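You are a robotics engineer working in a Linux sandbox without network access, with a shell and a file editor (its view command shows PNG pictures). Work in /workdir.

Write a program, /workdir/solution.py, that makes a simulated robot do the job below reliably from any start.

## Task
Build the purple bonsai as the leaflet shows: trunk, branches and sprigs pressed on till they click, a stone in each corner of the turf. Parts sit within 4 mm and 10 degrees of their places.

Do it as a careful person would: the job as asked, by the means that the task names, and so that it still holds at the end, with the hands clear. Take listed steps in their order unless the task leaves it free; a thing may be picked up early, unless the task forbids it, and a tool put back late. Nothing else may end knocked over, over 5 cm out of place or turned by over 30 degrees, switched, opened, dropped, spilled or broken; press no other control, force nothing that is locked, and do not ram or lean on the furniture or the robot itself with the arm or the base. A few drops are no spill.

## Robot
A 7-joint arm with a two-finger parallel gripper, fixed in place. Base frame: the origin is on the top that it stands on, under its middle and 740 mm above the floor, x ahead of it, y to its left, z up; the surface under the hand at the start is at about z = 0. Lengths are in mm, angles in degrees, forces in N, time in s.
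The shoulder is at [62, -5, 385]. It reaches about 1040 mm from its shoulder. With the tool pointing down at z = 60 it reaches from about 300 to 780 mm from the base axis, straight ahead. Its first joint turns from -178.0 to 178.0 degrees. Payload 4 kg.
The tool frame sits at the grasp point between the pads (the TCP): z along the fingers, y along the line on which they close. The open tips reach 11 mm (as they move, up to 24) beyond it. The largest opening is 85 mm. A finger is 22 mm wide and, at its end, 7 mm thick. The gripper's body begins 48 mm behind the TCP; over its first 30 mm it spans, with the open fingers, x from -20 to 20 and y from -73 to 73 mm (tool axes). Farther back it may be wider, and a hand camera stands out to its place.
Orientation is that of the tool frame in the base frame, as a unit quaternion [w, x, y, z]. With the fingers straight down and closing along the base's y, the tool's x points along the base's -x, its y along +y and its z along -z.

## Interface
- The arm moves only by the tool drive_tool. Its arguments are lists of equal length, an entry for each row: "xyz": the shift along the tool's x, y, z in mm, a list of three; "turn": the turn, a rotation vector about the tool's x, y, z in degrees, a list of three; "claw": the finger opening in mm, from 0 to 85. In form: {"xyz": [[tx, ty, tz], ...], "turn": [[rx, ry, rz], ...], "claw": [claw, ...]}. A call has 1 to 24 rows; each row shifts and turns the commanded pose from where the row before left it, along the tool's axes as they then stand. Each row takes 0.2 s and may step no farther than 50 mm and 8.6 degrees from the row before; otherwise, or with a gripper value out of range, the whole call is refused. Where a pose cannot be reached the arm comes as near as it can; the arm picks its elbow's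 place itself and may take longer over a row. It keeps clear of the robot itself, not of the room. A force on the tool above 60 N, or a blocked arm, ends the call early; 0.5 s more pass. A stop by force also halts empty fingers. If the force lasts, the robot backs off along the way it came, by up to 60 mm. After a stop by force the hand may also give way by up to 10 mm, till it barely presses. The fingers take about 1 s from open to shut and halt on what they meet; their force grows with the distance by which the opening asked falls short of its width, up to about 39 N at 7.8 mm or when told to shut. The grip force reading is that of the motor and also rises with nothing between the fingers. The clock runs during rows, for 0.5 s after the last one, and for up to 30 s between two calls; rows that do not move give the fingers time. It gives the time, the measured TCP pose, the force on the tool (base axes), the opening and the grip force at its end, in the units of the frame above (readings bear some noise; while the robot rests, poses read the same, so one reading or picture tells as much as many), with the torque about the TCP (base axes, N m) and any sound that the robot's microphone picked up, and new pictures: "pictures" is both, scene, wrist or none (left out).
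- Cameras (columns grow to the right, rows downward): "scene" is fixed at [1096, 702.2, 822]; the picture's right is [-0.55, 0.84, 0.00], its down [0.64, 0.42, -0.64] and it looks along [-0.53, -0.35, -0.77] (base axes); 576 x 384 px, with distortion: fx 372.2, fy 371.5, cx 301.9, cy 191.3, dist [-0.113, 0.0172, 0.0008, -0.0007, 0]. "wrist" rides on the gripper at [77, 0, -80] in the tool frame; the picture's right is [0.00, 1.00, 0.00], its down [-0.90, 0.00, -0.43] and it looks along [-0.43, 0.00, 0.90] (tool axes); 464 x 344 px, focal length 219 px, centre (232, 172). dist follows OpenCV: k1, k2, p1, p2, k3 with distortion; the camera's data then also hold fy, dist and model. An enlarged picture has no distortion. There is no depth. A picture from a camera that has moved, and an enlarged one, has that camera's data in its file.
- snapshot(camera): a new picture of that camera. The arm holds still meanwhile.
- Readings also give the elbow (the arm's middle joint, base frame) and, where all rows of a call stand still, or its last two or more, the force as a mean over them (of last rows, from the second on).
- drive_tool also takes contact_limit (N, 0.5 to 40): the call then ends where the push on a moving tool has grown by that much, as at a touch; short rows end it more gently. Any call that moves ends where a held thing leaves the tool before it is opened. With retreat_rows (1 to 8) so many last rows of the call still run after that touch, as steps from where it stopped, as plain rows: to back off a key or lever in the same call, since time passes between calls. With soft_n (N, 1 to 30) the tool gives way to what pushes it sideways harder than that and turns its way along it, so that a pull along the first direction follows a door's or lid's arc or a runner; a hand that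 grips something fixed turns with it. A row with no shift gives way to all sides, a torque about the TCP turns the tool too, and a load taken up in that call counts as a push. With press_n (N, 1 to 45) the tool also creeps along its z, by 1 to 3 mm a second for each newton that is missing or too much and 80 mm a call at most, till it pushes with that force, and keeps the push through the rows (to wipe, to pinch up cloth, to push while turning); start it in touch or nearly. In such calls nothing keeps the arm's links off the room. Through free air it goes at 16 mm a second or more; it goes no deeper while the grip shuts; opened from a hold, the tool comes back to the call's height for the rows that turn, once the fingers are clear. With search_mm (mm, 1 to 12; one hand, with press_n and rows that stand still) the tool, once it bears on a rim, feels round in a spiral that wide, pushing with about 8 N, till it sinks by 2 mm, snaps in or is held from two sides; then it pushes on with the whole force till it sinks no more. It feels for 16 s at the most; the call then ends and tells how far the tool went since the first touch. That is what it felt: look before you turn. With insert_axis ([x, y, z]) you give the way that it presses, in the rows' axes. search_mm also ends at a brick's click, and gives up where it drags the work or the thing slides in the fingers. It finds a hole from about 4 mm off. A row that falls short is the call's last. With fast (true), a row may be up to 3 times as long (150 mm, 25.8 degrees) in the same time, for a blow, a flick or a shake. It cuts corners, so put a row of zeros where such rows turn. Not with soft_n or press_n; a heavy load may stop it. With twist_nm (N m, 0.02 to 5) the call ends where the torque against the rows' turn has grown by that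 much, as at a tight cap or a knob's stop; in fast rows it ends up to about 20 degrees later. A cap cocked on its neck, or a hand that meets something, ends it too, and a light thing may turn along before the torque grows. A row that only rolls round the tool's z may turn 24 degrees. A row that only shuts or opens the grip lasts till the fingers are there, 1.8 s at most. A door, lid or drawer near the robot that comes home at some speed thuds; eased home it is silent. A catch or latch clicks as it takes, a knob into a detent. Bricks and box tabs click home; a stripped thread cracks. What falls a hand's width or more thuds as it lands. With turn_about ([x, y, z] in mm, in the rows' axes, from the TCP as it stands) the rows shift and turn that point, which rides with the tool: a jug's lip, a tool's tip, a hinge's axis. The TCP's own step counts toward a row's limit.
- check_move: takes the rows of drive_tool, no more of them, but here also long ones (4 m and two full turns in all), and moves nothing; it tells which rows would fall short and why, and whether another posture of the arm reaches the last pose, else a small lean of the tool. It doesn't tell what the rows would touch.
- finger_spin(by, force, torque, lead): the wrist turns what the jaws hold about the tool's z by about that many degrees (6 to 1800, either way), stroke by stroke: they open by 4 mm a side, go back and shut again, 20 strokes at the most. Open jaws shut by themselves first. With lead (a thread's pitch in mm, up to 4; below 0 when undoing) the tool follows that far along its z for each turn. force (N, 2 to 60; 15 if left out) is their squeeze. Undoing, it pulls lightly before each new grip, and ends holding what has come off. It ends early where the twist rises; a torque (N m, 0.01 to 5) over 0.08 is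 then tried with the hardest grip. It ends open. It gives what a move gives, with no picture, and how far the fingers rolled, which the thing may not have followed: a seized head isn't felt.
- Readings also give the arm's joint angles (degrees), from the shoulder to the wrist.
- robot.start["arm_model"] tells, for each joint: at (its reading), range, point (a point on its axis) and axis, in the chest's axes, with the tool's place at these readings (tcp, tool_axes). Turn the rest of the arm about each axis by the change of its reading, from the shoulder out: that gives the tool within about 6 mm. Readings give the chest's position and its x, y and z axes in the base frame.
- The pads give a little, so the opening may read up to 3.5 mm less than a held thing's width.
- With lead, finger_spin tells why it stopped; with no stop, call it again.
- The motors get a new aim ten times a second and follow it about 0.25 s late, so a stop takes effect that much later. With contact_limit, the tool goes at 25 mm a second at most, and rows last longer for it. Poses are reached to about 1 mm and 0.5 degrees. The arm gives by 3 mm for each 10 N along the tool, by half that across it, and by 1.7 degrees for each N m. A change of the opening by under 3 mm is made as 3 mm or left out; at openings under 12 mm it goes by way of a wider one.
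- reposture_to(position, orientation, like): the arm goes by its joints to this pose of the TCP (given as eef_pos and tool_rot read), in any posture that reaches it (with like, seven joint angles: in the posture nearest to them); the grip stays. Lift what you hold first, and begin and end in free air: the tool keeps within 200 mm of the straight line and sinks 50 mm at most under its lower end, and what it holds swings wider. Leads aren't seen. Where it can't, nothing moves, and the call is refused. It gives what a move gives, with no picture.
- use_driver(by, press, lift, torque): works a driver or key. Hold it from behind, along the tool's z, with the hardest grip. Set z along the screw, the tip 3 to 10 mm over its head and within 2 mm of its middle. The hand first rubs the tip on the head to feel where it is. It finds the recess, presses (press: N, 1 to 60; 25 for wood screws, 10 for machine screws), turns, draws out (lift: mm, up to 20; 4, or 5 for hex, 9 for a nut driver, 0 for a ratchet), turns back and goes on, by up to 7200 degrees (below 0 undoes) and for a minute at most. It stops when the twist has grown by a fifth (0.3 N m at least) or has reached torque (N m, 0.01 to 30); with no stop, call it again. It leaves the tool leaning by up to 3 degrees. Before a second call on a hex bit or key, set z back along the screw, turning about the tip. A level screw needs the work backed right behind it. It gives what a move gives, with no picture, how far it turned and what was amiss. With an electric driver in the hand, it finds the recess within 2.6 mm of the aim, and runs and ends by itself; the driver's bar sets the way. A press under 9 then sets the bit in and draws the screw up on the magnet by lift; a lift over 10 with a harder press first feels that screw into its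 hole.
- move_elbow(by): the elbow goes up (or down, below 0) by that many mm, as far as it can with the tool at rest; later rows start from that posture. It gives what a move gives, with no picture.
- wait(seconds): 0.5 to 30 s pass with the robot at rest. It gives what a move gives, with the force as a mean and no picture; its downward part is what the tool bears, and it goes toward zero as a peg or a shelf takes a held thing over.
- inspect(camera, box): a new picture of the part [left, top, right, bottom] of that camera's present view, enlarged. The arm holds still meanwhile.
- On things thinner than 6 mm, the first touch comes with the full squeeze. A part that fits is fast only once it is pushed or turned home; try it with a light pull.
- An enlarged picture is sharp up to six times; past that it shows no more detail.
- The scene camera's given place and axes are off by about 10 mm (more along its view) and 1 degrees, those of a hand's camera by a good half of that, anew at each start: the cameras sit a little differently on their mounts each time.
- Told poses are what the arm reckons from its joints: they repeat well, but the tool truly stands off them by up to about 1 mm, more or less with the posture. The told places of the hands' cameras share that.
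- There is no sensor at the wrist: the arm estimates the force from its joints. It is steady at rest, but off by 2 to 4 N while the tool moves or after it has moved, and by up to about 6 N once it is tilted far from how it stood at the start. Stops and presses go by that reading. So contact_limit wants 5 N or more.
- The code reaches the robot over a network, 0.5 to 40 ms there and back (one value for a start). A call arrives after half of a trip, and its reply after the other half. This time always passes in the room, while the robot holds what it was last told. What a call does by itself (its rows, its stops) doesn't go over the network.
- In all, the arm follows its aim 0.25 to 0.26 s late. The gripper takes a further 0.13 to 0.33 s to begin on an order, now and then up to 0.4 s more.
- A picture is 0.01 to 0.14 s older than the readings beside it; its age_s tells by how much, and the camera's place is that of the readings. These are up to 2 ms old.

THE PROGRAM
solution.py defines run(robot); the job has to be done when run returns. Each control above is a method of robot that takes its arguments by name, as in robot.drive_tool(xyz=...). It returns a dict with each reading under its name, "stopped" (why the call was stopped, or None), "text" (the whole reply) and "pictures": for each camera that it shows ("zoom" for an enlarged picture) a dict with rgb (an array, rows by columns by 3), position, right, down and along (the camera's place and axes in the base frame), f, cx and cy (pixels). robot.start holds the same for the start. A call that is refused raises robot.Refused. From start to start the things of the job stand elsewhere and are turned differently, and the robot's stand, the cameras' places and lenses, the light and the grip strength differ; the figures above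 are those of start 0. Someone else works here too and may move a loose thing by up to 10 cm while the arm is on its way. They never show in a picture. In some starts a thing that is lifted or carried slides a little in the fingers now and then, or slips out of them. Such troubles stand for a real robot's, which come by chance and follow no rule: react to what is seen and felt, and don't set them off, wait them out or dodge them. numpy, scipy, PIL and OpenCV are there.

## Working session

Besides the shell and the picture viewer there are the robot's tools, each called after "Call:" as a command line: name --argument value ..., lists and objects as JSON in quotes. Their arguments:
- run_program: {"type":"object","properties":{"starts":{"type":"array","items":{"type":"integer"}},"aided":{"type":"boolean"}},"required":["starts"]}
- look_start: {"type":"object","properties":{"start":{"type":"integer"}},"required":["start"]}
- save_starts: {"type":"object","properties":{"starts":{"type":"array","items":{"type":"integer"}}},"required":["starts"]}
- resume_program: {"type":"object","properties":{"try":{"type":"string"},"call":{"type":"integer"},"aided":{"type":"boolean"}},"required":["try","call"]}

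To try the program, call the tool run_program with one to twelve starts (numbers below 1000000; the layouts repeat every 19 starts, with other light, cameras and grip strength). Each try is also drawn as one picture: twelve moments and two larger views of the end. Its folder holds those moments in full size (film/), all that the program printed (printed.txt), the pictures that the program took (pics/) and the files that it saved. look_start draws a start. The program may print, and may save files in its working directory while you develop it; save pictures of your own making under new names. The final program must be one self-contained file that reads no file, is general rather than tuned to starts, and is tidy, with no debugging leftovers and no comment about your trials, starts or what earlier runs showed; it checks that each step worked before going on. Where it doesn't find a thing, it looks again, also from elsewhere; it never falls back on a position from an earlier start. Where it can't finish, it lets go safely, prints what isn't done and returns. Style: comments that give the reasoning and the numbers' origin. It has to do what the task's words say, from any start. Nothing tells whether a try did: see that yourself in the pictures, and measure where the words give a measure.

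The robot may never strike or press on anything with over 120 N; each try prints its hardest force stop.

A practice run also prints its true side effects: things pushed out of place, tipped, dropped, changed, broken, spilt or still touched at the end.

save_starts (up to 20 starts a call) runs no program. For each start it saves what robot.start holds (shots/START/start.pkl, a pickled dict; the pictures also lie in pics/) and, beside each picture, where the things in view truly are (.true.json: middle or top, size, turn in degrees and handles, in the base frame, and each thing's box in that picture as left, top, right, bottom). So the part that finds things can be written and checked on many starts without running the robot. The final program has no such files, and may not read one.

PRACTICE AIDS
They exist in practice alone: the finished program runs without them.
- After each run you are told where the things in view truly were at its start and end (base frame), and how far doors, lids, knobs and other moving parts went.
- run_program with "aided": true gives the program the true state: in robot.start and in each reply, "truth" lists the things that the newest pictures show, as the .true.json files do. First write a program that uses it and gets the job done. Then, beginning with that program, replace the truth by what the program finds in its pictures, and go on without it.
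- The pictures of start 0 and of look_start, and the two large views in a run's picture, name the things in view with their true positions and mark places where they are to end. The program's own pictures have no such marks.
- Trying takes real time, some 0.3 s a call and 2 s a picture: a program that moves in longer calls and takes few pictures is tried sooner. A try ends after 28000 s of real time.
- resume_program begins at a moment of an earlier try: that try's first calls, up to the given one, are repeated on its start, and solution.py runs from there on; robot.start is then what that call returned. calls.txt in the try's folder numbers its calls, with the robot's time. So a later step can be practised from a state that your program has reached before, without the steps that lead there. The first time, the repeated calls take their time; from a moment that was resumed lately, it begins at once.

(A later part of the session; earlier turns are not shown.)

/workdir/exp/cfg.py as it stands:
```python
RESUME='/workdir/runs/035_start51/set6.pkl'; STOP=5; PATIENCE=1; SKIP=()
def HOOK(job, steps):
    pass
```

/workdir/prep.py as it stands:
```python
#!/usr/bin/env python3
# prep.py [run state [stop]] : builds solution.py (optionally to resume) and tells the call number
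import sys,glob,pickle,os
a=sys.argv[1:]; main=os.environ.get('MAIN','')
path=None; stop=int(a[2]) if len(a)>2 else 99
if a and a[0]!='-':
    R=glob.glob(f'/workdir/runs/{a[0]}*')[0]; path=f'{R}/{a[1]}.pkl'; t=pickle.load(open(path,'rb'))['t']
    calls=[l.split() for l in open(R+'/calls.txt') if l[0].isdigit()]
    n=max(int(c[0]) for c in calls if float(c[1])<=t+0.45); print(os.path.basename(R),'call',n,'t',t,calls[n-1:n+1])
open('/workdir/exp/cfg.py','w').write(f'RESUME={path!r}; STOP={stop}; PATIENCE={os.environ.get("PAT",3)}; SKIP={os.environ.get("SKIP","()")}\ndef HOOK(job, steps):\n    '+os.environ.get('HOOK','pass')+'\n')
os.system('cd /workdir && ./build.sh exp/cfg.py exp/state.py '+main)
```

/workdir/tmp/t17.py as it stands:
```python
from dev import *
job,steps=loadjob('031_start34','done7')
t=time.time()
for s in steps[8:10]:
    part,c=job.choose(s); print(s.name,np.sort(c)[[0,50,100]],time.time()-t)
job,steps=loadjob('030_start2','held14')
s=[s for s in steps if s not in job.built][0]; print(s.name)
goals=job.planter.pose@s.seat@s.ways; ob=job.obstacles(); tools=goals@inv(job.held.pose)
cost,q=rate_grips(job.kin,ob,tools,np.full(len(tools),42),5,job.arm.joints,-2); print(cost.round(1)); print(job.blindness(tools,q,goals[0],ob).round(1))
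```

```bash
cd /workdir && cat src/80_bench.py
```

```text
# ---------------------------------------------------------------- the work bench: what is where, and moving over it

SPRIG_COUNT, PART_COUNT = 10, 18
BLACK_KINDS = (TRUNK, *BRANCHES.values())
ALL_KINDS = (SPRIG, STONE, *BLACK_KINDS)
LEAFLET = Shape([("white", sheet((-210.4, 210.4), (5, 306)))])
STAND_SCREEN = screen_of([block((-97, 123), (-135, 220), (50, 104)), drum(60, 0, 100, 440, 55, count=8), drum(-55, 175, 100, 600, 35, count=8)])
FAR_REACHES = (20, 15, 10, 6, 4, 3, 2, 1.2, 0.8, 0.6)  # for fits that start from an uncalibrated camera
POT = np.vstack([rounded(117, 72, 14, RIM + 1), rounded(117, 72, 14, 56), rounded(102, 57, 14, 0)])


class Bench:
    def __init__(self, robot):
        self.arm = Arm(robot)
        self.kin = self.arm.kin
        self.planter = self.table = self.leaflet = self.held = None
        self.boards, self.loose = [], []
        self.built = []  # the steps that are done
        self.surveyed, self.counted = False, 0  # how many parts the last survey found, loose or built
        self.stock_in_doubt = self.planter_in_doubt = False

    def tree(self):
        return [Part(step.kind, self.planter.pose @ step.seat) for step in self.built]

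    def obstacles(self, without=None):
        """Till all things are found, the lowest 130 mm over the table count as taken, and the leaflet as larger."""
        doubt = 3 if self.surveyed else 35
        tent = np.vstack([sheet((-212 - doubt, 212 + doubt), (0, 308 + doubt)) - doubt * EY, block((-212, 212), (0, 260), [0])])
        rims = [chain_balls([(*a, 3), (*b, 3)], 8) for a, b in ((tent[0], tent[1]), (tent[1], tent[3]), (tent[3], tent[2]))]
        walls = [[0, -1, 0, TABLE_DEPTH - 45], [-1, 0, 0, TABLE_HALF + 250]]  # the bamboo wall's rails; the side wall
        things = [thing for thing in (self.planter, *self.boards, *self.loose, *self.tree()) if thing is not without]
        blocks = [np.float32([[0, 0, 1, 0 if self.surveyed else -130]]), faces(apply(self.leaflet, tent)), *STAND_BLOCKS,
                  *(np.float32([wall] @ inv(self.table)) for wall in walls),
                  *(faces(apply(thing.pose, thing.kind.core)) for thing in things if thing.kind.core is not None)]
        balls = np.vstack([STAND_BALLS, placed_balls(self.leaflet, np.vstack(rims))] + [thing.balls for thing in things])
        if without is not None and without.on_peg:  # the peg inside it is in nobody's way
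            balls = balls[norm(balls[:, :3] - apply(without.pose, [0, 0, 6])) > 13]
        return Obstacles(blocks, balls)

    def to_edge(self, points):
        """How far points are inside the table's edges."""
        x, y, _ = np.moveaxis(apply(inv(self.table), points), -1, 0)
        return np.minimum(TABLE_HALF - np.abs(x), np.minimum(y, TABLE_DEPTH - y))

    def in_planter(self, points, margin=0):
        return np.all(np.abs(apply(inv(self.planter.pose), points)[..., :2]) - margin < [110, 65], -1)

    def travel(self, postures, tools, costs, obstacles):
        """To the cheapest of these tool poses that there is a way to, in about its posture. Returns its number, or
        None. What is carried keeps off the table's edges if it can, in case it should slip."""
        load = self.held.balls if self.held else None
        for wary in (True, False) if self.held else (False,):
            left = costs.copy()
            for _ in range(min(np.isfinite(costs).sum(), 6)):
                k = np.argmin(left)
                q, miss = self.kin.refine(tools[k], postures[k])
                ends = np.array([self.arm.tool[:3, 3], tools[k, :3, 3]])

                def allowed(places):
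                    return self.to_edge(places) > np.minimum(120, (self.to_edge(ends) - 25 + 0.15 * norm((places[:, None] - ends)[..., :2])).min(1))

                route = miss < 2 and find_route(self.kin, obstacles, self.arm.joints, q, round(self.arm.opening), load, allowed if wary else None)
                log("route", route and len(route), "miss %.1f" % miss, q.round(), wary)  # DEV
                if route:
                    with suppress(NoWay):  # the robot keeps clear of itself by rules of its own
                        self.arm.follow(route)
                        return k
                # Postures like this one will hardly do better, and near ones are the easiest to get to.
                left += 1.5 * short_of(np.abs(postures - q) @ JOINT_WEIGHT, 150) + np.abs(postures - self.arm.joints) @ JOINT_WEIGHT / 300
                left[k] = np.inf

    def vantage(self, target, distance, unlike=(), elevations=(88, 70, 55), rolled=False, steep=False):
        """Shows the hand camera a target, from a side (or with a roll) unlike that of earlier views. The target is
        put 12 degrees above the picture's middle, away from the fingers."""
        obstacles = self.obstacles()
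        sides = np.vstack([heading(np.arange(0, 360, 30.0 if e < 85 else 360), e) for e in elevations])
        sight = target + sides[:, None] * np.arange(55, distance, 12)[:, None]
        hidden = short_of(np.minimum(obstacles.ball_gap(sight, 0), obstacles.block_gap(sight)), 20) if self.surveyed else 0 * sides[:, 0]
        axes = frame_zy(-sides, EY)[:, None] @ axis_turns(UP, np.arange(0, 360, 30.0)) @ rot([-12, 0, 0])
        cameras = pose((target + distance * sides)[:, None], axes).reshape(-1, 4, 4)
        tools = cameras @ inv(self.arm.mount)
        cost, q = best_postures(self.kin, obstacles, [tools], self.arm.joints)
        cost += np.repeat(6 * hidden + 3 * steep * norm(sides[:, :2]), axes.shape[1]) + np.where(obstacles.hand_gap(tools, round(self.arm.opening)) > 25, 0, np.inf)
        for view in unlike:
            cost += 5 * short_of(angle_between(cameras[:, :3, 3] - target, view.pose[:3, 3] - target), 42)
            cost += 3 * rolled * short_of(angle_between(cameras[:, :3, 0], view.pose[:3, 0]), 80)
        if self.travel(q, tools, cost, obstacles) is None:
            if distance > 450:
                raise Trouble("no place to look from")
            self.vantage(target, distance + 90, unlike, elevations, rolled, steep)

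    def look_round(self, target, distance, radius, count, elevations=(88, 70, 55), from_above=False):
        views = []
        for _ in range(count):
            self.vantage(target, distance, views, elevations, steep=from_above and not views)
            views.append(self.arm.look(target, radius).behind([self.held] if self.held else []))
        return views

    def find_room(self, view):
        planter = self.planter.pose if self.planter else find_planter([view])
        leaflet = None if planter is None else find_leaflet([view], planter)
        if leaflet is not None:
            self.planter = self.planter or Part(PLANTER, planter, play=(15, 15, 0.5, 0.05, 0.05, 5))
            self.leaflet, self.table = leaflet, find_table([view], leaflet)
        return leaflet is not None

    def table_pixels(self, view):
        """What a view shows of the table and the boards round the planter, as the camera gave it."""
        places, inside = self.places(self.planter.pose[:3, 3], 300)
        places = places[~inside & (self.screened([view])[0].probe("open", places) > 0.99)]
        return sample(view.raw, view.project(places)[0])

    def calibrate(self):
        """Finds the planter, and with it how the two cameras really sit. Returns the views."""
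        arm = self.arm
        arm.glide(shifted(arm.aim, max(420 - arm.aim[2, 3], 20) * UP))  # the leaflet is 270 mm high
        if not self.find_room(arm.scene) and not self.find_room(arm.look(camera="scene")):
            raise Trouble("the planter and the leaflet are not to be seen")
        DEV["tag"] = "cal"  # DEV
        views = []
        for distance in (400, 300, 260, 330, 260, 400):
            middle = apply(self.planter.pose, [0, 0, 60])
            self.vantage(middle, distance, views, rolled=True)
            if not views:
                arm.gains = dict(wrist=colour_gains(self.table_pixels(arm.look())), scene=colour_gains(self.table_pixels(arm.scene)))
                log("gains", arm.gains["wrist"] * 100, arm.gains["scene"] * 100)  # DEV
            views.append(arm.look(middle, 130 if distance < 400 else 220))
            if len(views) in (1, 3) and (found := find_planter(views)) is not None:
                self.planter.pose = found
        arm.mount = fit([self.planter], views, FAR_REACHES, NOMINAL_MOUNT)
        ends = self.planter.pose @ level_poses([0, 0, 0], 180)
        self.planter.pose = ends[probe_score(ends, DISC_PROBES, views).argmax()]
        arm.mount = fit([self.planter], views, mount=arm.mount)
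        log("planter", self.planter.pose[:3, 3], azimuth_of(self.planter.pose[:3, 0]), "match", self.planter.match, probe_score(ends, DISC_PROBES, views), "mount", arm.mount[:3, 3])  # DEV
        if self.planter.match < 0.4:
            raise Trouble("the planter could not be measured")
        return views

    def screened(self, views, pot=True):
        """The views, knowing what stands in the way of the loose parts."""
        screens = [STAND_SCREEN, screen_of([sheet((-215, 215), (0, 312))], self.leaflet)] + bool(pot) * [screen_of([POT], self.planter.pose)]
        return [view.behind(screens + self.tree()) for view in views]

    def assembly(self, play, pivot=(0, 0, 0)):
        """The planter and all that is on it, as one body. Stones lie less exactly, so they only hide things. A pin
        can still be made out through the outer leaves of a crown."""
        solids, limbs = [(COLOURS[colour], corners) for colour, corners in PLANTER.shape.solids], []
        for step in self.built:
            shape = sprig_shape(bush=0.75) if step.kind is SPRIG else step.kind.shape
            if step.kind is SPRIG:  # it covers its pin
                solids = [solid for solid in solids if solid[0] != "green" or norm(solid[1].mean(0) - step.seat[:3, 3]) > 15]
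            solids += [("hidden" if step.kind is STONE else COLOURS[colour], apply(step.seat, corners)) for colour, corners in shape.solids]
            limbs += [placed_balls(step.seat, limb) for limb in shape.limbs]
        return Body(Shape(solids, limbs), self.planter.pose, play, pivot=pivot)

    def follow_planter(self, views):
        """Finds the planter again, where it was or elsewhere."""
        found = find_planter(views)
        starts = [self.planter.pose, *([] if found is None else found @ level_poses([0, 0, 0], 180))]
        bodies = []
        for start in starts:
            if angle_between(start[:3, 0], self.planter.pose[:3, 0]) < 90:
                bodies.append(self.assembly((8, 8, 0.3, 0.05, 0.05, 4)))
                bodies[-1].pose = start
                fit(bodies[-1:], views, (12, 8, 5, 3, 2, 1.2, 0.8))
        log("follow planter", [(b.pose[:3, 3], b.match) for b in bodies])  # DEV
        best = max(bodies, key=lambda body: body.match)
        if best.match > 0.3:
            self.planter.pose = best.pose

    def watch_planter(self):
        """Someone may have moved the planter, or the hand may have dragged it. The scene camera tells."""
        DEV["tag"] = "watch"  # DEV
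        middle, body = apply(self.planter.pose, [0, 0, 100]), self.assembly((4, 4, 0.3, 0.05, 0.05, 2))
        view = self.arm.look(middle, 170, "scene")
        fit([body], [view], (7, 5, 3, 2, 1.2, 0.8))
        log("watch", (body.pose - self.planter.pose)[:3, 3], "%.1f" % gap(body.pose, self.planter.pose)[1], "match %.2f" % body.match, body.seen)  # DEV
        shift, turn = gap(body.pose, self.planter.pose)
        if body.seen > 40 and (body.match < 0.3 or shift > 4 or turn > 2):
            self.follow_planter([self.arm.look(middle, 300, "scene")])
            self.planter_in_doubt = True
        elif body.seen > 100 and body.match > 0.45 and shift > 1.5:
            self.planter.pose = body.pose
        if self.planter_in_doubt:
            self.follow_planter(self.look_round(apply(self.planter.pose, [0, 0, 100]), 330, 160, 2))
            self.planter_in_doubt = False
            self.tune_scene()

    def tune_scene(self):
        """For when the hand camera has just seen the planter. The tree shows the scene camera's own error better than
        the flat rim did, which leaves it up to 10 mm off at the height of the pins."""
        DEV["tag"] = "tune"  # DEV
        body, view = self.assembly(None), self.arm.look(apply(self.planter.pose, [0, 0, 100]), 170, "scene")
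        view.play = SCENE_DOUBT
        for _ in range(2):
            fit([body], [view], (12, 10, 8, 6, 5, 4, 3, 2, 1.2, 0.8))
            view.pose = view.fitted
        log("tune scene", (view.pose - self.arm.scene.pose)[:3, 3], "match %.2f" % body.match, body.seen)  # DEV
        if body.match > 0.45 and body.seen > 100:
            self.arm.scene.pose = view.pose

    def survey(self, views=()):
        """Looks over both halves of the table with both cameras, and finds everything anew. Given the views of the
        calibration, it refines that: from far off, a roll of the hand camera on its mount shows better."""
        arm, halves, wide, close = self.arm, [], [], []
        for x in (330, -370):
            DEV["tag"] = "near" if x > 0 else "far"  # DEV
            halves.append(self.look_round(apply(self.table, [x, 240, 20]), 420, 400, 3))
            DEV["tag"] = "scene"  # DEV
            close.append(arm.look(apply(self.planter.pose, [0, 0, 60]), 150, "scene"))
            wide.append(arm.look(apply(self.table, [-x, 240, 20]), 300, "scene"))  # the half that the arm is not over
        near, far = halves
        if views:
            before = arm.mount  # DEV
            arm.mount = fit([self.planter], [*views, *near, *far], FAR_REACHES, arm.mount)
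            log("mount refit", (arm.mount - before)[:3, 3], rotvec(before[:3, :3].T @ arm.mount[:3, :3]), "match %.2f" % self.planter.match)  # DEV
        for view in close:
            if not arm.scene_is_calibrated and (found := calibrate_scene(view, self.planter.pose)) is not None:
                arm.scene.pose, arm.scene_is_calibrated = found, True
                self.find_room(arm.scene)
        if arm.scene_is_calibrated:
            for half, view in zip((far, near), wide):
                view.pose = arm.scene.pose
                half.append(view)
        if self.counted:
            self.follow_planter([*near, *far])
        leaflet = Body(LEAFLET, self.leaflet, (10, 10, 0.1, 0.1, 0.1, 2))
        fit([leaflet], [view.behind([screen_of([POT], self.planter.pose)]) for view in [*views, *near, *far]], (15, 10, 6, 4, 3, 2))
        log("leaflet match", leaflet.match, (leaflet.pose - self.leaflet)[:3, 3])  # DEV
        self.leaflet, self.surveyed = leaflet.pose, True
        boards = [find_board(kind, self.screened(some), apply(self.table, block(side * np.arange(100, 550, 20), np.arange(100, 450, 20), [0])))
                  for kind, some, side in zip(BOARDS, (near, far), (1, -1))]
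        self.boards, self.loose = [board for board in boards if board], []
        self.take_stock([*views, *near, *far], apply(self.table, [0, 300, 0]), 800, ALL_KINDS)
        if self.built and sum(thing.kind is SPRIG for thing in self.loose + self.built) < SPRIG_COUNT:
            self.search_tree()
        self.stock_in_doubt, self.counted = False, len(self.loose) + len(self.built)

    def search_tree(self):
        """A sprig that has dropped may be caught between the twigs."""
        DEV["tag"] = "tree"  # DEV
        views = self.look_round(apply(self.planter.pose, [0, 0, 170]), 330, 170, 3, (55, 42, 30))
        places = apply(self.planter.pose, block(np.arange(-150, 130, 7), np.arange(-80, 140, 7), np.arange(TURF + 33, 260, 33)))
        views = [view.behind(self.loose) for view in self.screened(views)]
        self.loose += [part for part in find_sprigs(views, places) if not any(norm(part.middle - other.middle) < 25 for other in self.tree())]

    def places(self, middle, radius):
        """A fine grid of points on the table, the boards and the turf, and which of them are in the planter."""
        places = around(middle * [1, 1, 0], radius, 7)
        on_leaflet, in_planter = apply(inv(self.leaflet), places), np.abs(apply(inv(self.planter.pose), places))
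        inside = np.all(in_planter < [100, 55, 9], 1)
        free = inside | np.any(in_planter > [112, 67, 9], 1)
        free &= (self.to_edge(places) > -12) & (norm(places - middle * [1, 1, 0]) < radius)
        free &= (np.abs(on_leaflet[:, 0]) > 212) | (on_leaflet[:, 1] < -5)
        for board in self.boards:
            places[np.all(np.abs(apply(inv(board.pose), places)) <= board.kind.core[-1], 1), 2] = BOARD_TOP
        places[inside, 2] = TURF
        return places[free], inside[free]

    def take_stock(self, views, middle, radius, kinds):
        """Finds the loose parts of these kinds round a point. They replace those that were thought to be there."""
        places, inside = self.places(middle, radius)
        outer, inner = self.screened(views), self.screened(views, pot=False)
        found, turf_too = [], bool(self.counted and inside.any())  # it is bare at first
        for kind, finder in ((SPRIG, find_sprigs), (STONE, find_stones)):
            if kind in kinds:
                found += finder(outer, places[~inside]) + (finder(inner, places[inside]) if turf_too else [])
        for some, level in [(outer, 0)] + [(inner, TURF)] * turf_too:  # the turf is dark and green too
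            wanted = [kind for kind in BLACK_KINDS if kind in kinds and all(part.kind is not kind for part in self.built + found)]
            found += find_black_parts(wanted, some, level, lambda p: (self.to_edge(p) > 0) & (norm((p - middle)[:, :2]) < radius + 60)
                                      & (self.in_planter(p, 40) | (level == 0))) if wanted else []
        found = [part for part in found if not any(overlap(part, other) for other in self.tree())]

        def outdated(old):
            in_sight = sum(view.probe("open", ring(old.middle, 12, 6)).min() > 0.5 for view in outer) >= 2
            return (any(new.kind is old.kind and (old.kind in BLACK_KINDS or new.is_at(old)) for new in found)
                    or old.kind in kinds and in_sight and norm((old.middle - middle)[:2]) < radius - 25)

        self.loose = [old for old in self.loose if not outdated(old)] + found
        for part in found:
            part.views = inner if part.middle[2] > TURF else outer
        log("stock", [(p.kind.name[:5], *p.middle.round().astype(int).tolist(), round(float(angle_between(p.pose[:3, 2], UP)))) for p in found], len(self.loose))  # DEV
        return found
```

```bash
cd /workdir && PAT=10 ./prep.py - - && python tmp/lint.py; timeout 500 python tmp/t17.py 2>&1 | tail -5; grep -n "^RESUME\|^PATIENCE\|^STOP\|^SKIP" solution.py
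```

```text
2752 solution.py
undefined set()
unused {'run', 'wrap', 'ndimage', 'least_squares', 'sys'}
unused methods/attrs set()
unknown attrs {'FAR', 'HOMES'}
unused local HOOK {'steps', 'job'}
unused local load {'start'}
sprig 1 on the forked branch [0.71 1.06 1.35] 0.49837160110473633
sprig 2 on the forked branch [0.69 0.99 1.28] 0.9842345714569092
sprig 3 on the long branch
[inf inf inf inf inf inf inf inf inf inf inf inf inf inf inf inf inf inf 1.7 4.4 inf inf inf inf]
[1.1 3.9 4.5 3.4 0.6 0.1 0.  0.  0.  0.  0.  0.  0.  0.  2.2 2.6 1.5 3.3 3.9 1.2 2.  2.  2.3 1.4]
2408:PATIENCE = 30  # how many mishaps are put right before the job is given up
2721:RESUME=None; STOP=99; PATIENCE=10; SKIP=()
```

Call:
run_program --starts '[56,70,53,67,61,73]' --aided true

```text
start 56: the program ran to its end; ended at 2099 s after 1330 calls; force stops 0; side effects: none; picture: runs/037_start56/film.png
truly, at the start (base frame, mm): tree planter middle [272.0, 494.0, 41.0], turned -58.0 degrees; marble stone middle [19.0, 604.0, 10.0], turned 49.0 degrees; marble stone middle [177.0, 703.0, 10.0], turned 27.0 degrees; marble stone middle [191.0, 376.0, 10.0], turned 29.0 degrees; marble stone middle [102.0, 579.0, 10.0], turned -42.0 degrees; wrapped trunk middle [649.0, 669.0, 34.0], turned -25.0 degrees; long branch middle [460.0, 749.0, 50.0], turned -145.0 degrees; short branch middle [389.0, 874.0, 32.0], turned 86.0 degrees; forked branch middle [423.0, 612.0, 29.0], turned -46.0 degrees; round sprig middle [14.0, 310.0, 35.0], turned 111.0 degrees; round sprig middle [-87.0, 489.0, 21.0], turned -142.0 degrees; round sprig middle [-15.0, 372.0, 35.0], turned -99.0 degrees; round sprig middle [141.0, 318.0, 35.0], turned -98.0 degrees; round sprig middle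 [61.0, 447.0, 21.0], turned 16.0 degrees; round sprig middle [-119.0, 212.0, 21.0], turned -82.0 degrees; round sprig middle [211.0, 286.0, 21.0], turned 19.0 degrees
truly, at the end (base frame, mm): tree planter middle [272.0, 494.0, 41.0], turned -58.0 degrees; marble stone middle [283.0, 414.0, 66.0], turned -57.0 degrees; marble stone middle [262.0, 575.0, 66.0], turned -60.0 degrees; marble stone middle [341.0, 448.0, 66.0], turned -58.0 degrees; marble stone middle [205.0, 539.0, 66.0], turned -57.0 degrees; wrapped trunk middle [282.0, 511.0, 153.0], turned -59.0 degrees; long branch middle [222.0, 578.0, 163.0], turned -59.0 degrees; short branch middle [310.0, 434.0, 182.0], turned -57.0 degrees; forked branch middle [330.0, 545.0, 203.0], turned -57.0 degrees; round sprig middle [257.0, 497.0, 260.0], turned -153.0 degrees; round sprig middle [248.0, 599.0, 219.0], turned 92.0 degrees; round sprig middle [344.0, 517.0, 259.0], turned 165.0 degrees; round sprig middle [307.0, 567.0, 255.0], turned 78.0 degrees; round sprig middle [188.0, 568.0, 213.0], turned 152.0 degrees; round sprig middle [340.0, 451.0, 237.0], turned -126.0 degrees; round sprig middle [194.0, 623.0, 201.0], turned 154.0 degrees
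0 left, 0 mishaps

start 70: the program ran to its end; ended at 3900 s after 2272 calls; force stops 0; side effects: none; picture: runs/037_start70/film.png
truly, at the start (base frame, mm): tree planter middle [566.0, 216.0, 41.0], turned -178.0 degrees; marble stone middle [553.0, 385.0, 10.0], turned -154.0 degrees; marble stone middle [472.0, 378.0, 10.0], turned -152.0 degrees; marble stone middle [247.0, 460.0, 10.0], turned -124.0 degrees; marble stone middle [351.0, 460.0, 10.0], turned -65.0 degrees; wrapped trunk middle [882.0, 128.0, 47.0], turned 83.0 degrees; long branch middle [847.0, 257.0, 50.0], turned 175.0 degrees; short branch middle [858.0, 390.0, 32.0], turned 69.0 degrees; forked branch middle [758.0, 138.0, 33.0], turned 169.0 degrees; round sprig middle [365.0, 371.0, 21.0], turned 51.0 degrees; round sprig middle [74.0, 417.0, 21.0], turned -174.0 degrees; round sprig middle [241.0, 384.0, 35.0], turned -175.0 degrees; round sprig middle [301.0, 359.0, 35.0], turned 88.0 degrees; round sprig middle [343.0, 124.0, 21.0], turned 111.0 degrees; round sprig middle [59.0, 316.0, 21.0], turned 42.0 degrees; round sprig middle [361.0, 243.0, 21.0], turned -133.0 degrees
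truly, at the end (base frame, mm): tree planter middle [566.0, 217.0, 41.0], turned -178.0 degrees; marble stone middle [639.0, 252.0, 66.0], turned 178.0 degrees; marble stone middle [491.0, 247.0, 66.0], turned -179.0 degrees; marble stone middle [494.0, 180.0, 66.0], turned 180.0 degrees; marble stone middle [641.0, 185.0, 66.0], turned -178.0 degrees; wrapped trunk middle [576.0, 200.0, 153.0], turned -179.0 degrees; long branch middle [664.0, 219.0, 163.0], turned -178.0 degrees; short branch middle [495.0, 213.0, 182.0], turned -176.0 degrees; forked branch middle [582.0, 141.0, 203.0], turned -178.0 degrees; round sprig middle [716.0, 221.0, 201.0], turned 31.0 degrees; round sprig middle [672.0, 253.0, 213.0], turned 44.0 degrees; round sprig middle [550.0, 144.0, 259.0], turned 45.0 degrees; round sprig middle [583.0, 103.0, 240.0], turned 47.0 degrees; round sprig middle [451.0, 210.0, 218.0], turned 89.0 degrees; round sprig middle [495.0, 179.0, 237.0], turned 76.0 degrees; round sprig middle [612.0, 150.0, 255.0], turned 69.0 degrees
Stopped: the sprig does not come to lie in a useful way
1 left, 10 mishaps

start 53: the program ran to its end; ended at 2402 s after 1413 calls; force stops 0; side effects: tree short on the floor; picture: runs/037_start53/film.png
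truly, at the start (base frame, mm): tree planter middle [520.0, 240.0, 41.0], turned 180.0 degrees; marble stone middle [514.0, 362.0, 10.0], turned -16.0 degrees; marble stone middle [623.0, 404.0, 10.0], turned 150.0 degrees; marble stone middle [363.0, 217.0, 10.0], turned -170.0 degrees; marble stone middle [430.0, 356.0, 10.0], turned 21.0 degrees; wrapped trunk middle [969.0, 135.0, 46.0], turned 125.0 degrees; long branch middle [871.0, 246.0, 50.0], turned -169.0 degrees; short branch middle [908.0, 406.0, 33.0], turned -29.0 degrees; forked branch middle [782.0, 61.0, 25.0], turned 44.0 degrees; round sprig middle [285.0, 169.0, 35.0], turned 149.0 degrees; round sprig middle [383.0, 466.0, 21.0], turned 68.0 degrees; round sprig middle [91.0, 420.0, 21.0], turned 99.0 degrees; round sprig middle [493.0, 465.0, 21.0], turned 14.0 degrees; round sprig middle [192.0, 414.0, 35.0], turned -68.0 degrees; round sprig middle [172.0, 319.0, 35.0], turned -71.0 degrees; round sprig middle [272.0, 80.0, 21.0], turned -179.0 degrees
truly, at the end (base frame, mm): tree planter middle [520.0, 240.0, 41.0], turned 180.0 degrees; marble stone middle [446.0, 206.0, 66.0], turned -180.0 degrees; marble stone middle [592.0, 273.0, 66.0], turned 176.0 degrees; marble stone middle [593.0, 206.0, 66.0], turned 178.0 degrees; marble stone middle [446.0, 273.0, 66.0], turned 180.0 degrees; wrapped trunk middle [529.0, 223.0, 153.0], turned -180.0 degrees; long branch middle [618.0, 240.0, 163.0], turned -180.0 degrees; forked branch middle [534.0, 164.0, 203.0], turned -180.0 degrees; round sprig middle [565.0, 172.0, 255.0], turned 14.0 degrees; round sprig middle [534.0, 126.0, 240.0], turned 74.0 degrees; round sprig middle [503.0, 168.0, 259.0], turned 78.0 degrees; round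 sprig middle [530.0, 252.0, 260.0], turned 74.0 degrees; round sprig middle [670.0, 241.0, 201.0], turned 25.0 degrees; round sprig middle [172.0, 319.0, 35.0], turned -71.0 degrees; round sprig middle [597.0, 396.0, 21.0], turned -119.0 degrees; round sprig middle [627.0, 274.0, 213.0], turned 14.0 degrees
Stopped: the short branch is not where it was
4 left, 10 mishaps

start 67: the program ran to its end; ended at 2128 s after 1322 calls; force stops 0; side effects: none; picture: runs/037_start67/film.png
truly, at the start (base frame, mm): tree planter middle [520.0, 140.0, 41.0], turned 180.0 degrees; marble stone middle [603.0, -2.0, 10.0], turned -165.0 degrees; marble stone middle [485.0, -7.0, 10.0], turned -69.0 degrees; marble stone middle [534.0, 348.0, 10.0], turned 99.0 degrees; marble stone middle [556.0, 291.0, 10.0], turned -142.0 degrees; wrapped trunk middle [929.0, 325.0, 45.0], turned 122.0 degrees; long branch middle [769.0, 81.0, 32.0], turned -58.0 degrees; short branch middle [764.0, 344.0, 32.0], turned 73.0 degrees; forked branch middle [639.0, 305.0, 20.0], turned 84.0 degrees; round sprig middle [418.0, 355.0, 21.0], turned -20.0 degrees; round sprig middle [355.0, 181.0, 21.0], turned -45.0 degrees; round sprig middle [139.0, 363.0, 21.0], turned -19.0 degrees; round sprig middle [468.0, 263.0, 21.0], turned -55.0 degrees; round sprig middle [302.0, 358.0, 21.0], turned -72.0 degrees; round sprig middle [63.0, 229.0, 30.0], turned -92.0 degrees; round sprig middle [258.0, -17.0, 21.0], turned -85.0 degrees
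truly, at the end (base frame, mm): tree planter middle [520.0, 140.0, 41.0], turned 180.0 degrees; marble stone middle [447.0, 106.0, 66.0], turned -178.0 degrees; marble stone middle [446.0, 173.0, 66.0], turned -180.0 degrees; marble stone middle [595.0, 173.0, 66.0], turned 179.0 degrees; marble stone middle [593.0, 106.0, 66.0], turned -180.0 degrees; wrapped trunk middle [529.0, 123.0, 153.0], turned 179.0 degrees; long branch middle [618.0, 139.0, 163.0], turned 179.0 degrees; short branch middle [449.0, 140.0, 182.0], turned -179.0 degrees; forked branch middle [532.0, 64.0, 203.0], turned 178.0 degrees; round sprig middle [530.0, 152.0, 260.0], turned 64.0 degrees; round sprig middle [404.0, 139.0, 218.0], turned 14.0 degrees; round sprig middle [670.0, 138.0, 201.0], turned 13.0 degrees; round sprig middle [448.0, 174.0, 231.0], turned -3.0 degrees; round sprig middle [563.0, 71.0, 255.0], turned 29.0 degrees; round sprig middle [447.0, 106.0, 237.0], turned 3.0 degrees; round sprig middle [622.0, 105.0, 219.0], turned -16.0 degrees
0 left, 0 mishaps

start 61: the program ran to its end; ended at 1964 s after 1262 calls; force stops 0; side effects: none; picture: runs/037_start61/film.png
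truly, at the start (base frame, mm): tree planter middle [520.0, 240.0, 41.0], turned 180.0 degrees; marble stone middle [659.0, 390.0, 10.0], turned -128.0 degrees; marble stone middle [531.0, 350.0, 10.0], turned -101.0 degrees; marble stone middle [576.0, 97.0, 10.0], turned -64.0 degrees; marble stone middle [447.0, 360.0, 10.0], turned -104.0 degrees; wrapped trunk middle [902.0, 431.0, 41.0], turned -173.0 degrees; long branch middle [857.0, 260.0, 50.0], turned 171.0 degrees; short branch middle [751.0, 315.0, 40.0], turned -98.0 degrees; forked branch middle [747.0, 168.0, 33.0], turned -31.0 degrees; round sprig middle [598.0, 459.0, 21.0], turned -85.0 degrees; round sprig middle [84.0, 305.0, 21.0], turned 18.0 degrees; round sprig middle [353.0, 306.0, 21.0], turned -48.0 degrees; round sprig middle [192.0, 316.0, 35.0], turned 137.0 degrees; round sprig middle [197.0, 182.0, 35.0], turned -79.0 degrees; round sprig middle [431.0, 460.0, 21.0], turned 137.0 degrees; round sprig middle [273.0, 206.0, 35.0], turned -165.0 degrees
truly, at the end (base frame, mm): tree planter middle [520.0, 240.0, 41.0], turned -180.0 degrees; marble stone middle [447.0, 207.0, 66.0], turned 180.0 degrees; marble stone middle [594.0, 273.0, 66.0], turned 180.0 degrees; marble stone middle [446.0, 274.0, 66.0], turned -178.0 degrees; marble stone middle [595.0, 207.0, 66.0], turned 180.0 degrees; wrapped trunk middle [529.0, 223.0, 153.0], turned 180.0 degrees; long branch middle [618.0, 240.0, 163.0], turned 180.0 degrees; short branch middle [448.0, 240.0, 182.0], turned -180.0 degrees; forked branch middle [533.0, 164.0, 203.0], turned -179.0 degrees; round sprig middle [534.0, 126.0, 240.0], turned 135.0 degrees; round sprig middle [448.0, 274.0, 231.0], turned 100.0 degrees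; round sprig middle [446.0, 206.0, 237.0], turned -92.0 degrees; round sprig middle [670.0, 239.0, 201.0], turned -147.0 degrees; round sprig middle [404.0, 240.0, 218.0], turned 36.0 degrees; round sprig middle [622.0, 206.0, 219.0], turned -136.0 degrees; round sprig middle [564.0, 172.0, 255.0], turned 59.0 degrees
0 left, 2 mishaps

start 73: the program ran to its end; ended at 2168 s after 1317 calls; force stops 0; side effects: none; picture: runs/037_start73/film.png
truly, at the start (base frame, mm): tree planter middle [520.0, 240.0, 41.0], turned 180.0 degrees; marble stone middle [659.0, 96.0, 10.0], turned -9.0 degrees; marble stone middle [348.0, 108.0, 10.0], turned 42.0 degrees; marble stone middle [613.0, 341.0, 10.0], turned 5.0 degrees; marble stone middle [437.0, 69.0, 10.0], turned -150.0 degrees; wrapped trunk middle [839.0, 132.0, 40.0], turned -73.0 degrees; long branch middle [853.0, 307.0, 50.0], turned 174.0 degrees; short branch middle [943.0, 410.0, 33.0], turned 174.0 degrees; forked branch middle [718.0, 179.0, 36.0], turned 83.0 degrees; round sprig middle [623.0, 403.0, 21.0], turned -89.0 degrees; round sprig middle [252.0, 468.0, 21.0], turned -82.0 degrees; round sprig middle [210.0, 208.0, 35.0], turned -177.0 degrees; round sprig middle [512.0, 426.0, 21.0], turned 171.0 degrees; round sprig middle [104.0, 413.0, 35.0], turned 116.0 degrees; round sprig middle [202.0, 325.0, 35.0], turned 124.0 degrees; round sprig middle [160.0, 151.0, 35.0], turned -34.0 degrees
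truly, at the end (base frame, mm): tree planter middle [520.0, 240.0, 41.0], turned 180.0 degrees; marble stone middle [596.0, 273.0, 66.0], turned -180.0 degrees; marble stone middle [446.0, 206.0, 66.0], turned 178.0 degrees; marble stone middle [446.0, 274.0, 66.0], turned 179.0 degrees; marble stone middle [594.0, 206.0, 66.0], turned 175.0 degrees; wrapped trunk middle [529.0, 223.0, 153.0], turned 180.0 degrees; long branch middle [618.0, 240.0, 163.0], turned -180.0 degrees; short branch middle [449.0, 240.0, 182.0], turned 180.0 degrees; forked branch middle [533.0, 164.0, 203.0], turned 180.0 degrees; round sprig middle [564.0, 172.0, 255.0], turned 28.0 degrees; round sprig middle [530.0, 252.0, 260.0], turned 44.0 degrees; round sprig middle [622.0, 206.0, 219.0], turned 37.0 degrees; round sprig middle [627.0, 274.0, 213.0], turned 47.0 degrees; round sprig middle [502.0, 168.0, 259.0], turned 55.0 degrees; round sprig middle [533.0, 126.0, 240.0], turned 60.0 degrees; round sprig middle [448.0, 274.0, 231.0], turned -55.0 degrees
0 left, 1 mishaps
```

```bash
cd /workdir && grep -n "TROUBLE" runs/037_*/log.txt | cut -c1-170; cat sh.sh
```

```text
runs/037_start53/log.txt:992: 669 TROUBLE the short branch is not where it was
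runs/037_start53/log.txt:994: 669 TROUBLE no short branch is to be found
runs/037_start53/log.txt:1093: 755 TROUBLE no short branch is to be found
runs/037_start53/log.txt:1155: 805 TROUBLE no short branch is to be found
runs/037_start53/log.txt:1223: 872 TROUBLE no short branch is to be found
runs/037_start53/log.txt:1314: 965 TROUBLE no short branch is to be found
runs/037_start53/log.txt:1553:1194 TROUBLE the arm was stopped on its way (the held thing left the tool; the commanded pose is now the measured one)
runs/037_start53/log.txt:2143:1571 TROUBLE the sprig has been moved
runs/037_start53/log.txt:2688:1987 TROUBLE no short branch is to be found
runs/037_start53/log.txt:2810:2094 TROUBLE the short branch is not where it was
runs/037_start61/log.txt:1013: 667 TROUBLE the forked branch has slipped out of the fingers
runs/037_start61/log.txt:2235:1488 TROUBLE the arm was stopped on its way (the held thing left the tool; the commanded pose is now the measured one)
runs/037_start70/log.txt:322: 227 TROUBLE the stone 2 is not in its place
runs/037_start70/log.txt:676: 414 TROUBLE the trunk has slipped out of the fingers
runs/037_start70/log.txt:2302:1556 TROUBLE the sprig does not come to lie in a useful way
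runs/037_start70/log.txt:2541:1778 TROUBLE the sprig does not come to lie in a useful way
runs/037_start70/log.txt:2786:2016 TROUBLE the sprig does not come to lie in a useful way
runs/037_start70/log.txt:3035:2239 TROUBLE the sprig does not come to lie in a useful way
runs/037_start70/log.txt:3290:2467 TROUBLE the sprig does not come to lie in a useful way
runs/037_start70/log.txt:3515:2661 TROUBLE the sprig does not come to lie in a useful way
runs/037_start70/log.txt:4176:3176 TROUBLE the sprig does not come to lie in a useful way
runs/037_start70/log.txt:4422:3425 TROUBLE the sprig does not come to lie in a useful way
runs/037_start73/log.txt:2107:1568 TROUBLE the sprig has slipped out of the fingers
#!/bin/bash
# sh.sh RUN from to [width]: log between two times
awk -v a=$2 -v b=$3 '$1>=a && $1<=b' runs/$1*/log.txt | grep -vE "^ *[0-9]+ +(dq|route|wait|in hand tries|reposture_to|picture|STATE)" | sed 's/np.float64//g; s/array//g; s/joints allow a turn about the tool.s z of: \[[^]]*\]//; s/; the commanded pose is now the measured one//' | cut -c1-${4:-190}
```

View /workdir/runs/037_start53/film.png

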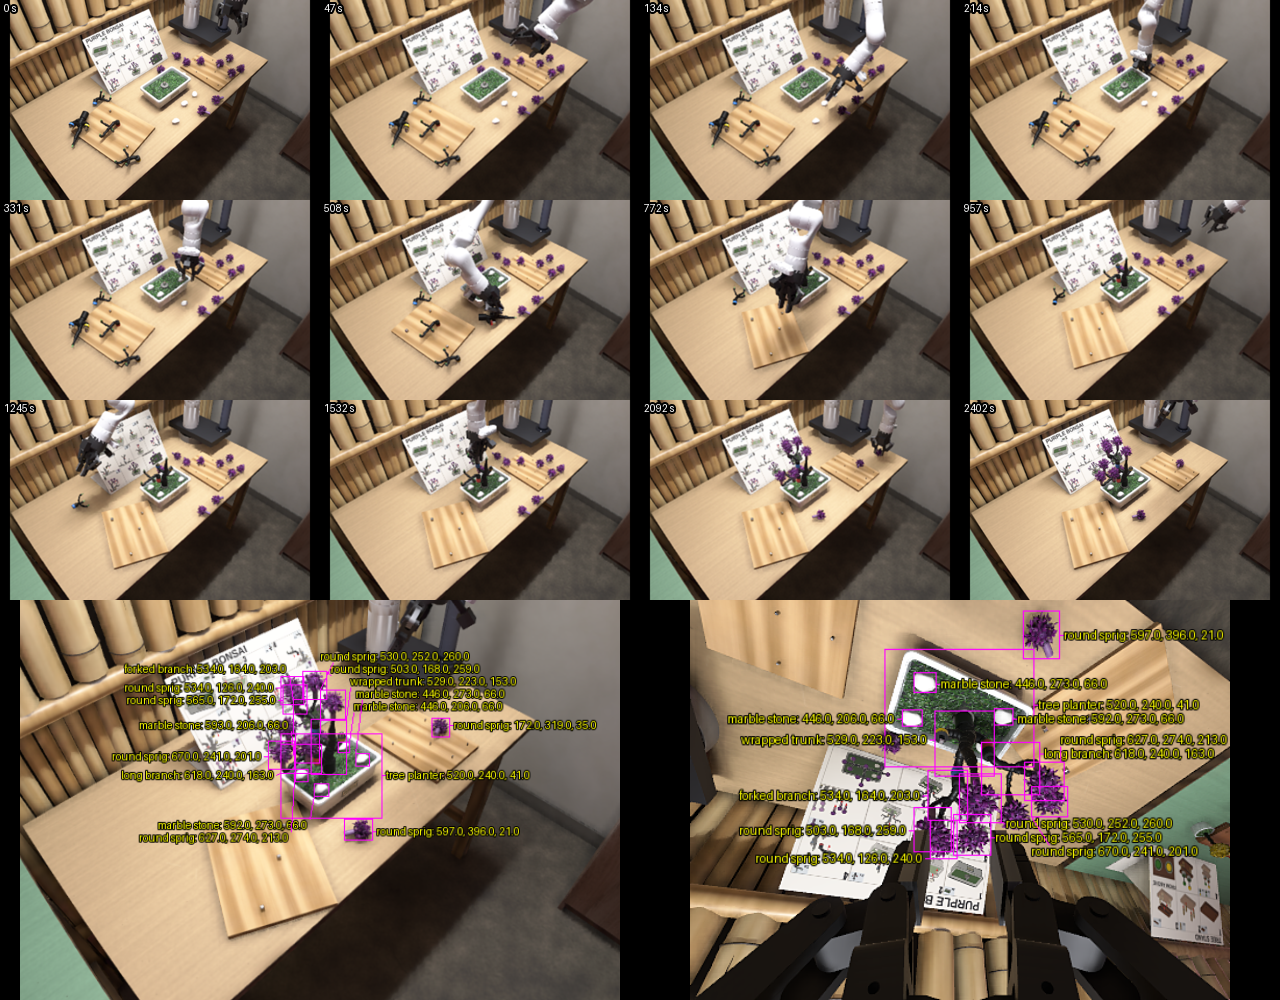

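```bash
cd /workdir && ./sh.sh 037_start53 530 670 200 | head -120
```

```text
 530 grip 9 cost 6.0 width 21.0 z in part [ 0.5 -0.5 -0.7] at [-12.4  12.4  32.5] z [ 0.6 -0.4 -0.7]
 531 sharpened 0.1 0.2 match 0.77 732
 531    truth [871.0, 246.0, 50.0] -169.0 2 err [ 1.1 -0.8 -0.7] az 11 tilt 2
 532 drive_tool {} -> t631 [788.9, 262.0, 74.4] F[-3.4, -0.4, 0.1] w32.7 
 533 drive_tool {'contact_limit': 7} -> t634 [810.2, 246.7, 46.7] F[-4.0, 0.2, -0.2] w32.7 
 535 drive_tool {} -> t635 [809.6, 247.3, 46.5] F[-4.9, 0.5, 0.0] w21.3 
 540 drive_tool {'contact_limit': 25} -> t638 [810.3, 247.4, 86.2] F[-1.5, -0.4, -5.9] w20.7 
 542 in hand [ 0.1  0.6 -1.3] [0.2 2.9 1.8] match 0.59 87
 542    truth [873.0, 242.0, 86.0] -172.0 8 err [0.5 1.3 3. ] az 9 tilt 4
 542 bring [4.9 6.2 6.3 6.8] 42 False
 559 drive_tool {'contact_limit': 6} -> t653 [403.1, 405.5, 31.8] F[0.6, 0.8, 4.5] w20.4 
 560 laid down at [ 0.2  0.1 -0.8] [387.7 411.5   1.1] [-0.1 -0.1  1. ] tilt 6
 561 drive_tool {} -> t655 [403.1, 404.9, 30.9] F[0.9, -0.4, 2.7] w25.2 
 562 drive_tool {} -> t657 [448.6, 388.7, 81.9] F[-0.7, -0.4, 2.8] w25.2 
 563 drive_tool {} -> t659 [448.6, 388.8, 81.8] F[-0.8, -0.4, 2.8] w0.0 
 565 drive_tool {} -> t661 [448.6, 388.8, 81.8] F[-0.8, -0.4, 2.8] w30.0 
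 565 ranks [6.1]
 572 long branch [((1.74), (0.78), ([351., 372.,  32.]))]
 572 stock [('sprig', 381, 469, 21, 90), ('long ', 351, 372, 32, 8)] 14
 572 located match 0.79 474
 572    truth [352.0, 371.0, 32.0] 56.0 7 err [-1.1  1.3 -1. ] az -124 tilt 7
 572 pick 76 seat 43 both 20 best 2.0
 573 drive_tool {} -> t672 [370.7, 424.5, 169.2] F[-0.9, 1.4, -0.1] w32.7 
 578 grip 140 cost 2.0 width 21.0 z in part [-0.3  0.  -1. ] at [ 4.8 -0.  32.8] z [ 0.2  0.3 -0.9]
 579 sharpened 0.3 0.2 match 0.75 828
 579    truth [352.0, 371.0, 32.0] 56.0 7 err [-1.1  1.1 -0.7] az -124 tilt 7
 580 drive_tool {} -> t682 [367.8, 395.9, 67.4] F[-0.1, 1.1, 0.8] w32.7 
 581 drive_tool {'contact_limit': 7} -> t685 [376.5, 407.6, 32.5] F[-1.4, -1.1, -0.3] w32.7 
 582 drive_tool {} -> t686 [376.5, 407.6, 32.6] F[-1.3, -1.1, 0.1] w20.7 
 586 drive_tool {'contact_limit': 25} -> t689 [376.9, 407.9, 72.4] F[-1.7, 0.5, 0.5] w20.7 
 587 in hand [ 0.5 -0.5 -0.7] [-0.1  0.2  0.2] match 0.68 417
 587    truth [352.0, 372.0, 72.0] 56.0 7 err [-0.8 -0.4 -0.6] az -124 tilt 7
 588 watch [0.4 0.2 0. ] 0.0 match 0.62 327
 588 bring [1.2] 0 False
 601 in hand [-0.3 -0.1 -0.1] [ 0.  -0.3 -0. ] match 0.71 404
 601    truth [618.0, 240.0, 202.0] -180.0 0 err [1.3 0.2 0. ] az 1 tilt 0
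 603 drive_tool {} -> t704 [574.9, 240.6, 177.4] F[-0.2, 0.9, 1.7] w20.7 
 604    registered 0.61 303
 604 line up: held [-0.  -0.2  0.1] [ 0.2 -0.   0. ] match 0.72 [265 162] target [-0.4  0.3 -0.3] match 0.53 [11 47] doubt (3, 1.5) pic 89
 604    truth [618.0, 240.0, 183.0] -180.0 0 err [ 0.8  0.4 -0.9] az 1 tilt 0
 604 aimed [ 0.  0. -0.]
 605 drive_tool {} -> t706 [574.8, 241.2, 173.9] F[-1.5, -1.0, 1.7] w20.7 
 609 drive_tool {'contact_limit': 6} -> t709 [575.1, 240.8, 159.4] F[-2.5, 1.5, 2.7] w20.7  | stopped in row 13: the force on the tool changed by as much as was asked; the commanded pose now lies on t
 609 touch at [0.6 0.1 2.5]
 613 drive_tool {'press_n': 9, 'insert_axis': [0.257955389367192, -0.002828449437212626, 0.9661526882280055]} -> t711 [575.4, 240.8, 159.3] F[-4.0, 0.7, 8.7] w20.7 
 613 pressed 9 4.9 [0. 0. 0.]
 614 drive_tool {'press_n': 13, 'insert_axis': [0.257955389367192, -0.002828449437212626, 0.9661526882280055]} -> t712 [575.4, 240.7, 159.2] F[-4.7, 0.8, 13.2] w20.7 
 614 pressed 13 4.8 [-0.5 -0.3  0. ]
 616 drive_tool {'press_n': 17, 'insert_axis': [0.2576814582184611, -0.0008470580714245762, 0.9662295527373563]} -> t714 [575.4, 240.8, 159.1] F[-4.9, -0.4, 16.3] w20.7 
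 616 pressed 17 4.7 [-1.3 -0.6  0. ]
 618 drive_tool {'press_n': 22, 'insert_axis': [0.2557885334383101, -0.0028535516526819993, 0.9667285469067544]} -> t715 [575.4, 240.8, 158.3] F[-3.1, -0.3, 20.3] w20.7 
 618 pressed 22 3.9 [-2.1 -1.2  0. ]
 620 drive_tool {'press_n': 28, 'insert_axis': [0.24995675471373618, 0.003275642954917914, 0.9682514605907955]} -> t716 [575.3, 240.5, 152.5] F[-3.7, -2.1, 24.7] w20.7  | heard: snap
 620 pressed 28 -1.9 [-2.3 -1.8  0. ]
 621 drive_tool {} -> t717 [575.3, 240.5, 152.5] F[-2.4, -2.0, 13.4] w20.7 
 623 drive_tool {} -> t718 [575.3, 240.5, 152.5] F[-0.3, -1.1, 6.8] w20.7 
 624 drive_tool {} -> t719 [575.3, 240.6, 152.5] F[0.2, -2.7, 4.0] w20.7 
 625 drive_tool {} -> t720 [574.8, 241.0, 152.5] F[-1.1, 1.0, 1.4] w25.5 
 626 drive_tool {} -> t722 [593.2, 241.2, 220.7] F[-2.0, -0.5, 0.8] w25.5 
 627 drive_tool {} -> t724 [593.2, 241.3, 220.6] F[-2.0, -0.5, 0.8] w0.0 
 629 drive_tool {} -> t726 [593.2, 241.3, 220.6] F[-1.9, -0.5, 0.7] w30.0 
 638 check [0.  0.4 0.5] [-0.   0.2 -0.5] match 0.69 0.58 base [-0.3  0.1 -0.2]
 638    truth [618.0, 240.0, 163.0] -180.0 0 err [ 0.5 -0.1 -0.6] az 1 tilt 0
 639 tune scene [-4.8 -0.8 -1. ] match 0.60 425
 639 ===== short branch
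 639 ranks [20.8]
 650 stock [] 12
 655 short branch [((0.41), (0.08), ([984., 467.,  73.])), ((0.41), (0.06), ([993., 460.,  72.])), ((0.4), (0.07), ([981., 477.,  72.])), ((0.35), (0.09), ([982., 463.,  68.])), ((0.16), (0.08), ([104
 655 stock [] 12
 668 short branch [((0.34), (0.02), ([911., 516.,  40.])), ((0.34), (0.11), ([1101.,  393.,   72.])), ((0.29), (0.07), ([1112.,  432.,   68.])), ((0.24), (0.04), ([1104.,  422.,   73.])), ((0.32), (0.
 669 forked branch [((0.32), (0.08), ([1109.,  398.,   69.])), ((0.29), (0.05), ([1113.,  403.,   54.])), ((0.19), (0.07), ([1113.,  382.,   68.])), ((0.25), (0.07), ([1105.,  395.,   69.]))]
 669 stock [] 12
 669 TROUBLE the short branch is not where it was
 669 TROUBLE no short branch is to be found
```

```bash
cd /workdir && awk '$1>=528 && $1<=575' runs/037_start53/log.txt | grep -E "picture|route|reposture" | cut -c1-200; cat tmp/v1.py; grep -n "on_peg" src/*.py | cut -c1-220
```

```text
 528 reposture_to {} -> t626 [897.0, 264.5, 173.1] F[-1.8, 0.9, 0.3] w32.7 
 530 reposture_to {} -> t629 [770.5, 275.3, 97.8] F[-2.7, 0.6, -0.7] w32.7 
 531 picture 81 before f467
 542 picture 82 held f331
 542 route 2 miss 0.0 [ 32.  73.   0.  58. -33.  81. -28.] True
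 547 reposture_to {} -> t642 [760.5, 265.0, 128.2] F[-2.3, 1.2, -4.8] w20.4 
 550 reposture_to {} -> t645 [709.7, 314.0, 190.2] F[0.0, 0.3, -0.6] w20.4 heard: thud, thud
 553 reposture_to {} -> t647 [662.2, 380.6, 283.6] F[-2.1, -1.8, 0.0] w20.4 
 555 reposture_to {} -> t649 [401.9, 405.4, 72.3] F[1.6, 0.0, 1.3] w20.4 
 565 route 1 miss 0.0 [ 36.  63.   0.  56. -20.  89. -31.] False
 566 reposture_to {} -> t662 [405.9, 386.2, 162.9] F[-1.6, -0.3, 2.8] w30.0 
 567 picture 83 locate f316
 567 route 1 miss 0.0 [58. 61.  0. 56.  7. 87. 59.] False
 569 reposture_to {} -> t667 [381.9, 399.6, 157.7] F[-1.5, 0.2, 1.9] w30.0 
 571 reposture_to {} -> t670 [370.8, 424.5, 169.2] F[-0.9, 1.4, -0.1] w30.0 
 572 picture 84 locate f316
 573 route 1 miss 0.0 [ 71.  47.  28. 122.  66. -21. 112.] False
 575 reposture_to {} -> t675 [487.4, 400.9, 129.0] F[-3.1, 0.1, -0.7] w32.7 
from dev import *
import sys
V=resumed(sys.argv[1])
ims=[]
for k in map(int,sys.argv[2:]):
    v=V[k]; im=(255*(np.minimum(v.rgb[...,::-1],255)/255)**0.7).astype(np.uint8); im=cv2.resize(im,(464,344)); cv2.putText(im,str(k)+' '+v.tag,(5,15),0,.5,(0,255,255)); ims.append(im)
n=3 if len(ims)!=4 else 2
while len(ims)%n and len(ims)>n: ims.append(0*ims[0])
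cv2.imwrite('tmp/a.png',np.vstack([np.hstack(ims[k:k+n]) for k in range(0,len(ims),n)]))
src/40_parts.py:257:    def on_peg(self):
src/80_bench.py:36:        if without is not None and without.on_peg:  # the peg inside it is in nobody's way
src/85_hold.py:73:        return UP if part.on_peg else ways[np.argmin(short_of(room, 4) - ways[:, 2])]
src/85_hold.py:78:        cost[0] += part.on_peg * np.maximum(off_axis(grips["tool"]) - 10, 0) / 4  # pinched far from its socket, it tends to jam
src/85_hold.py:248:        if part.on_peg and off_axis(inv(self.held.pose)) > 14:  # rocked about its socket, it does not jam and take the board along
```

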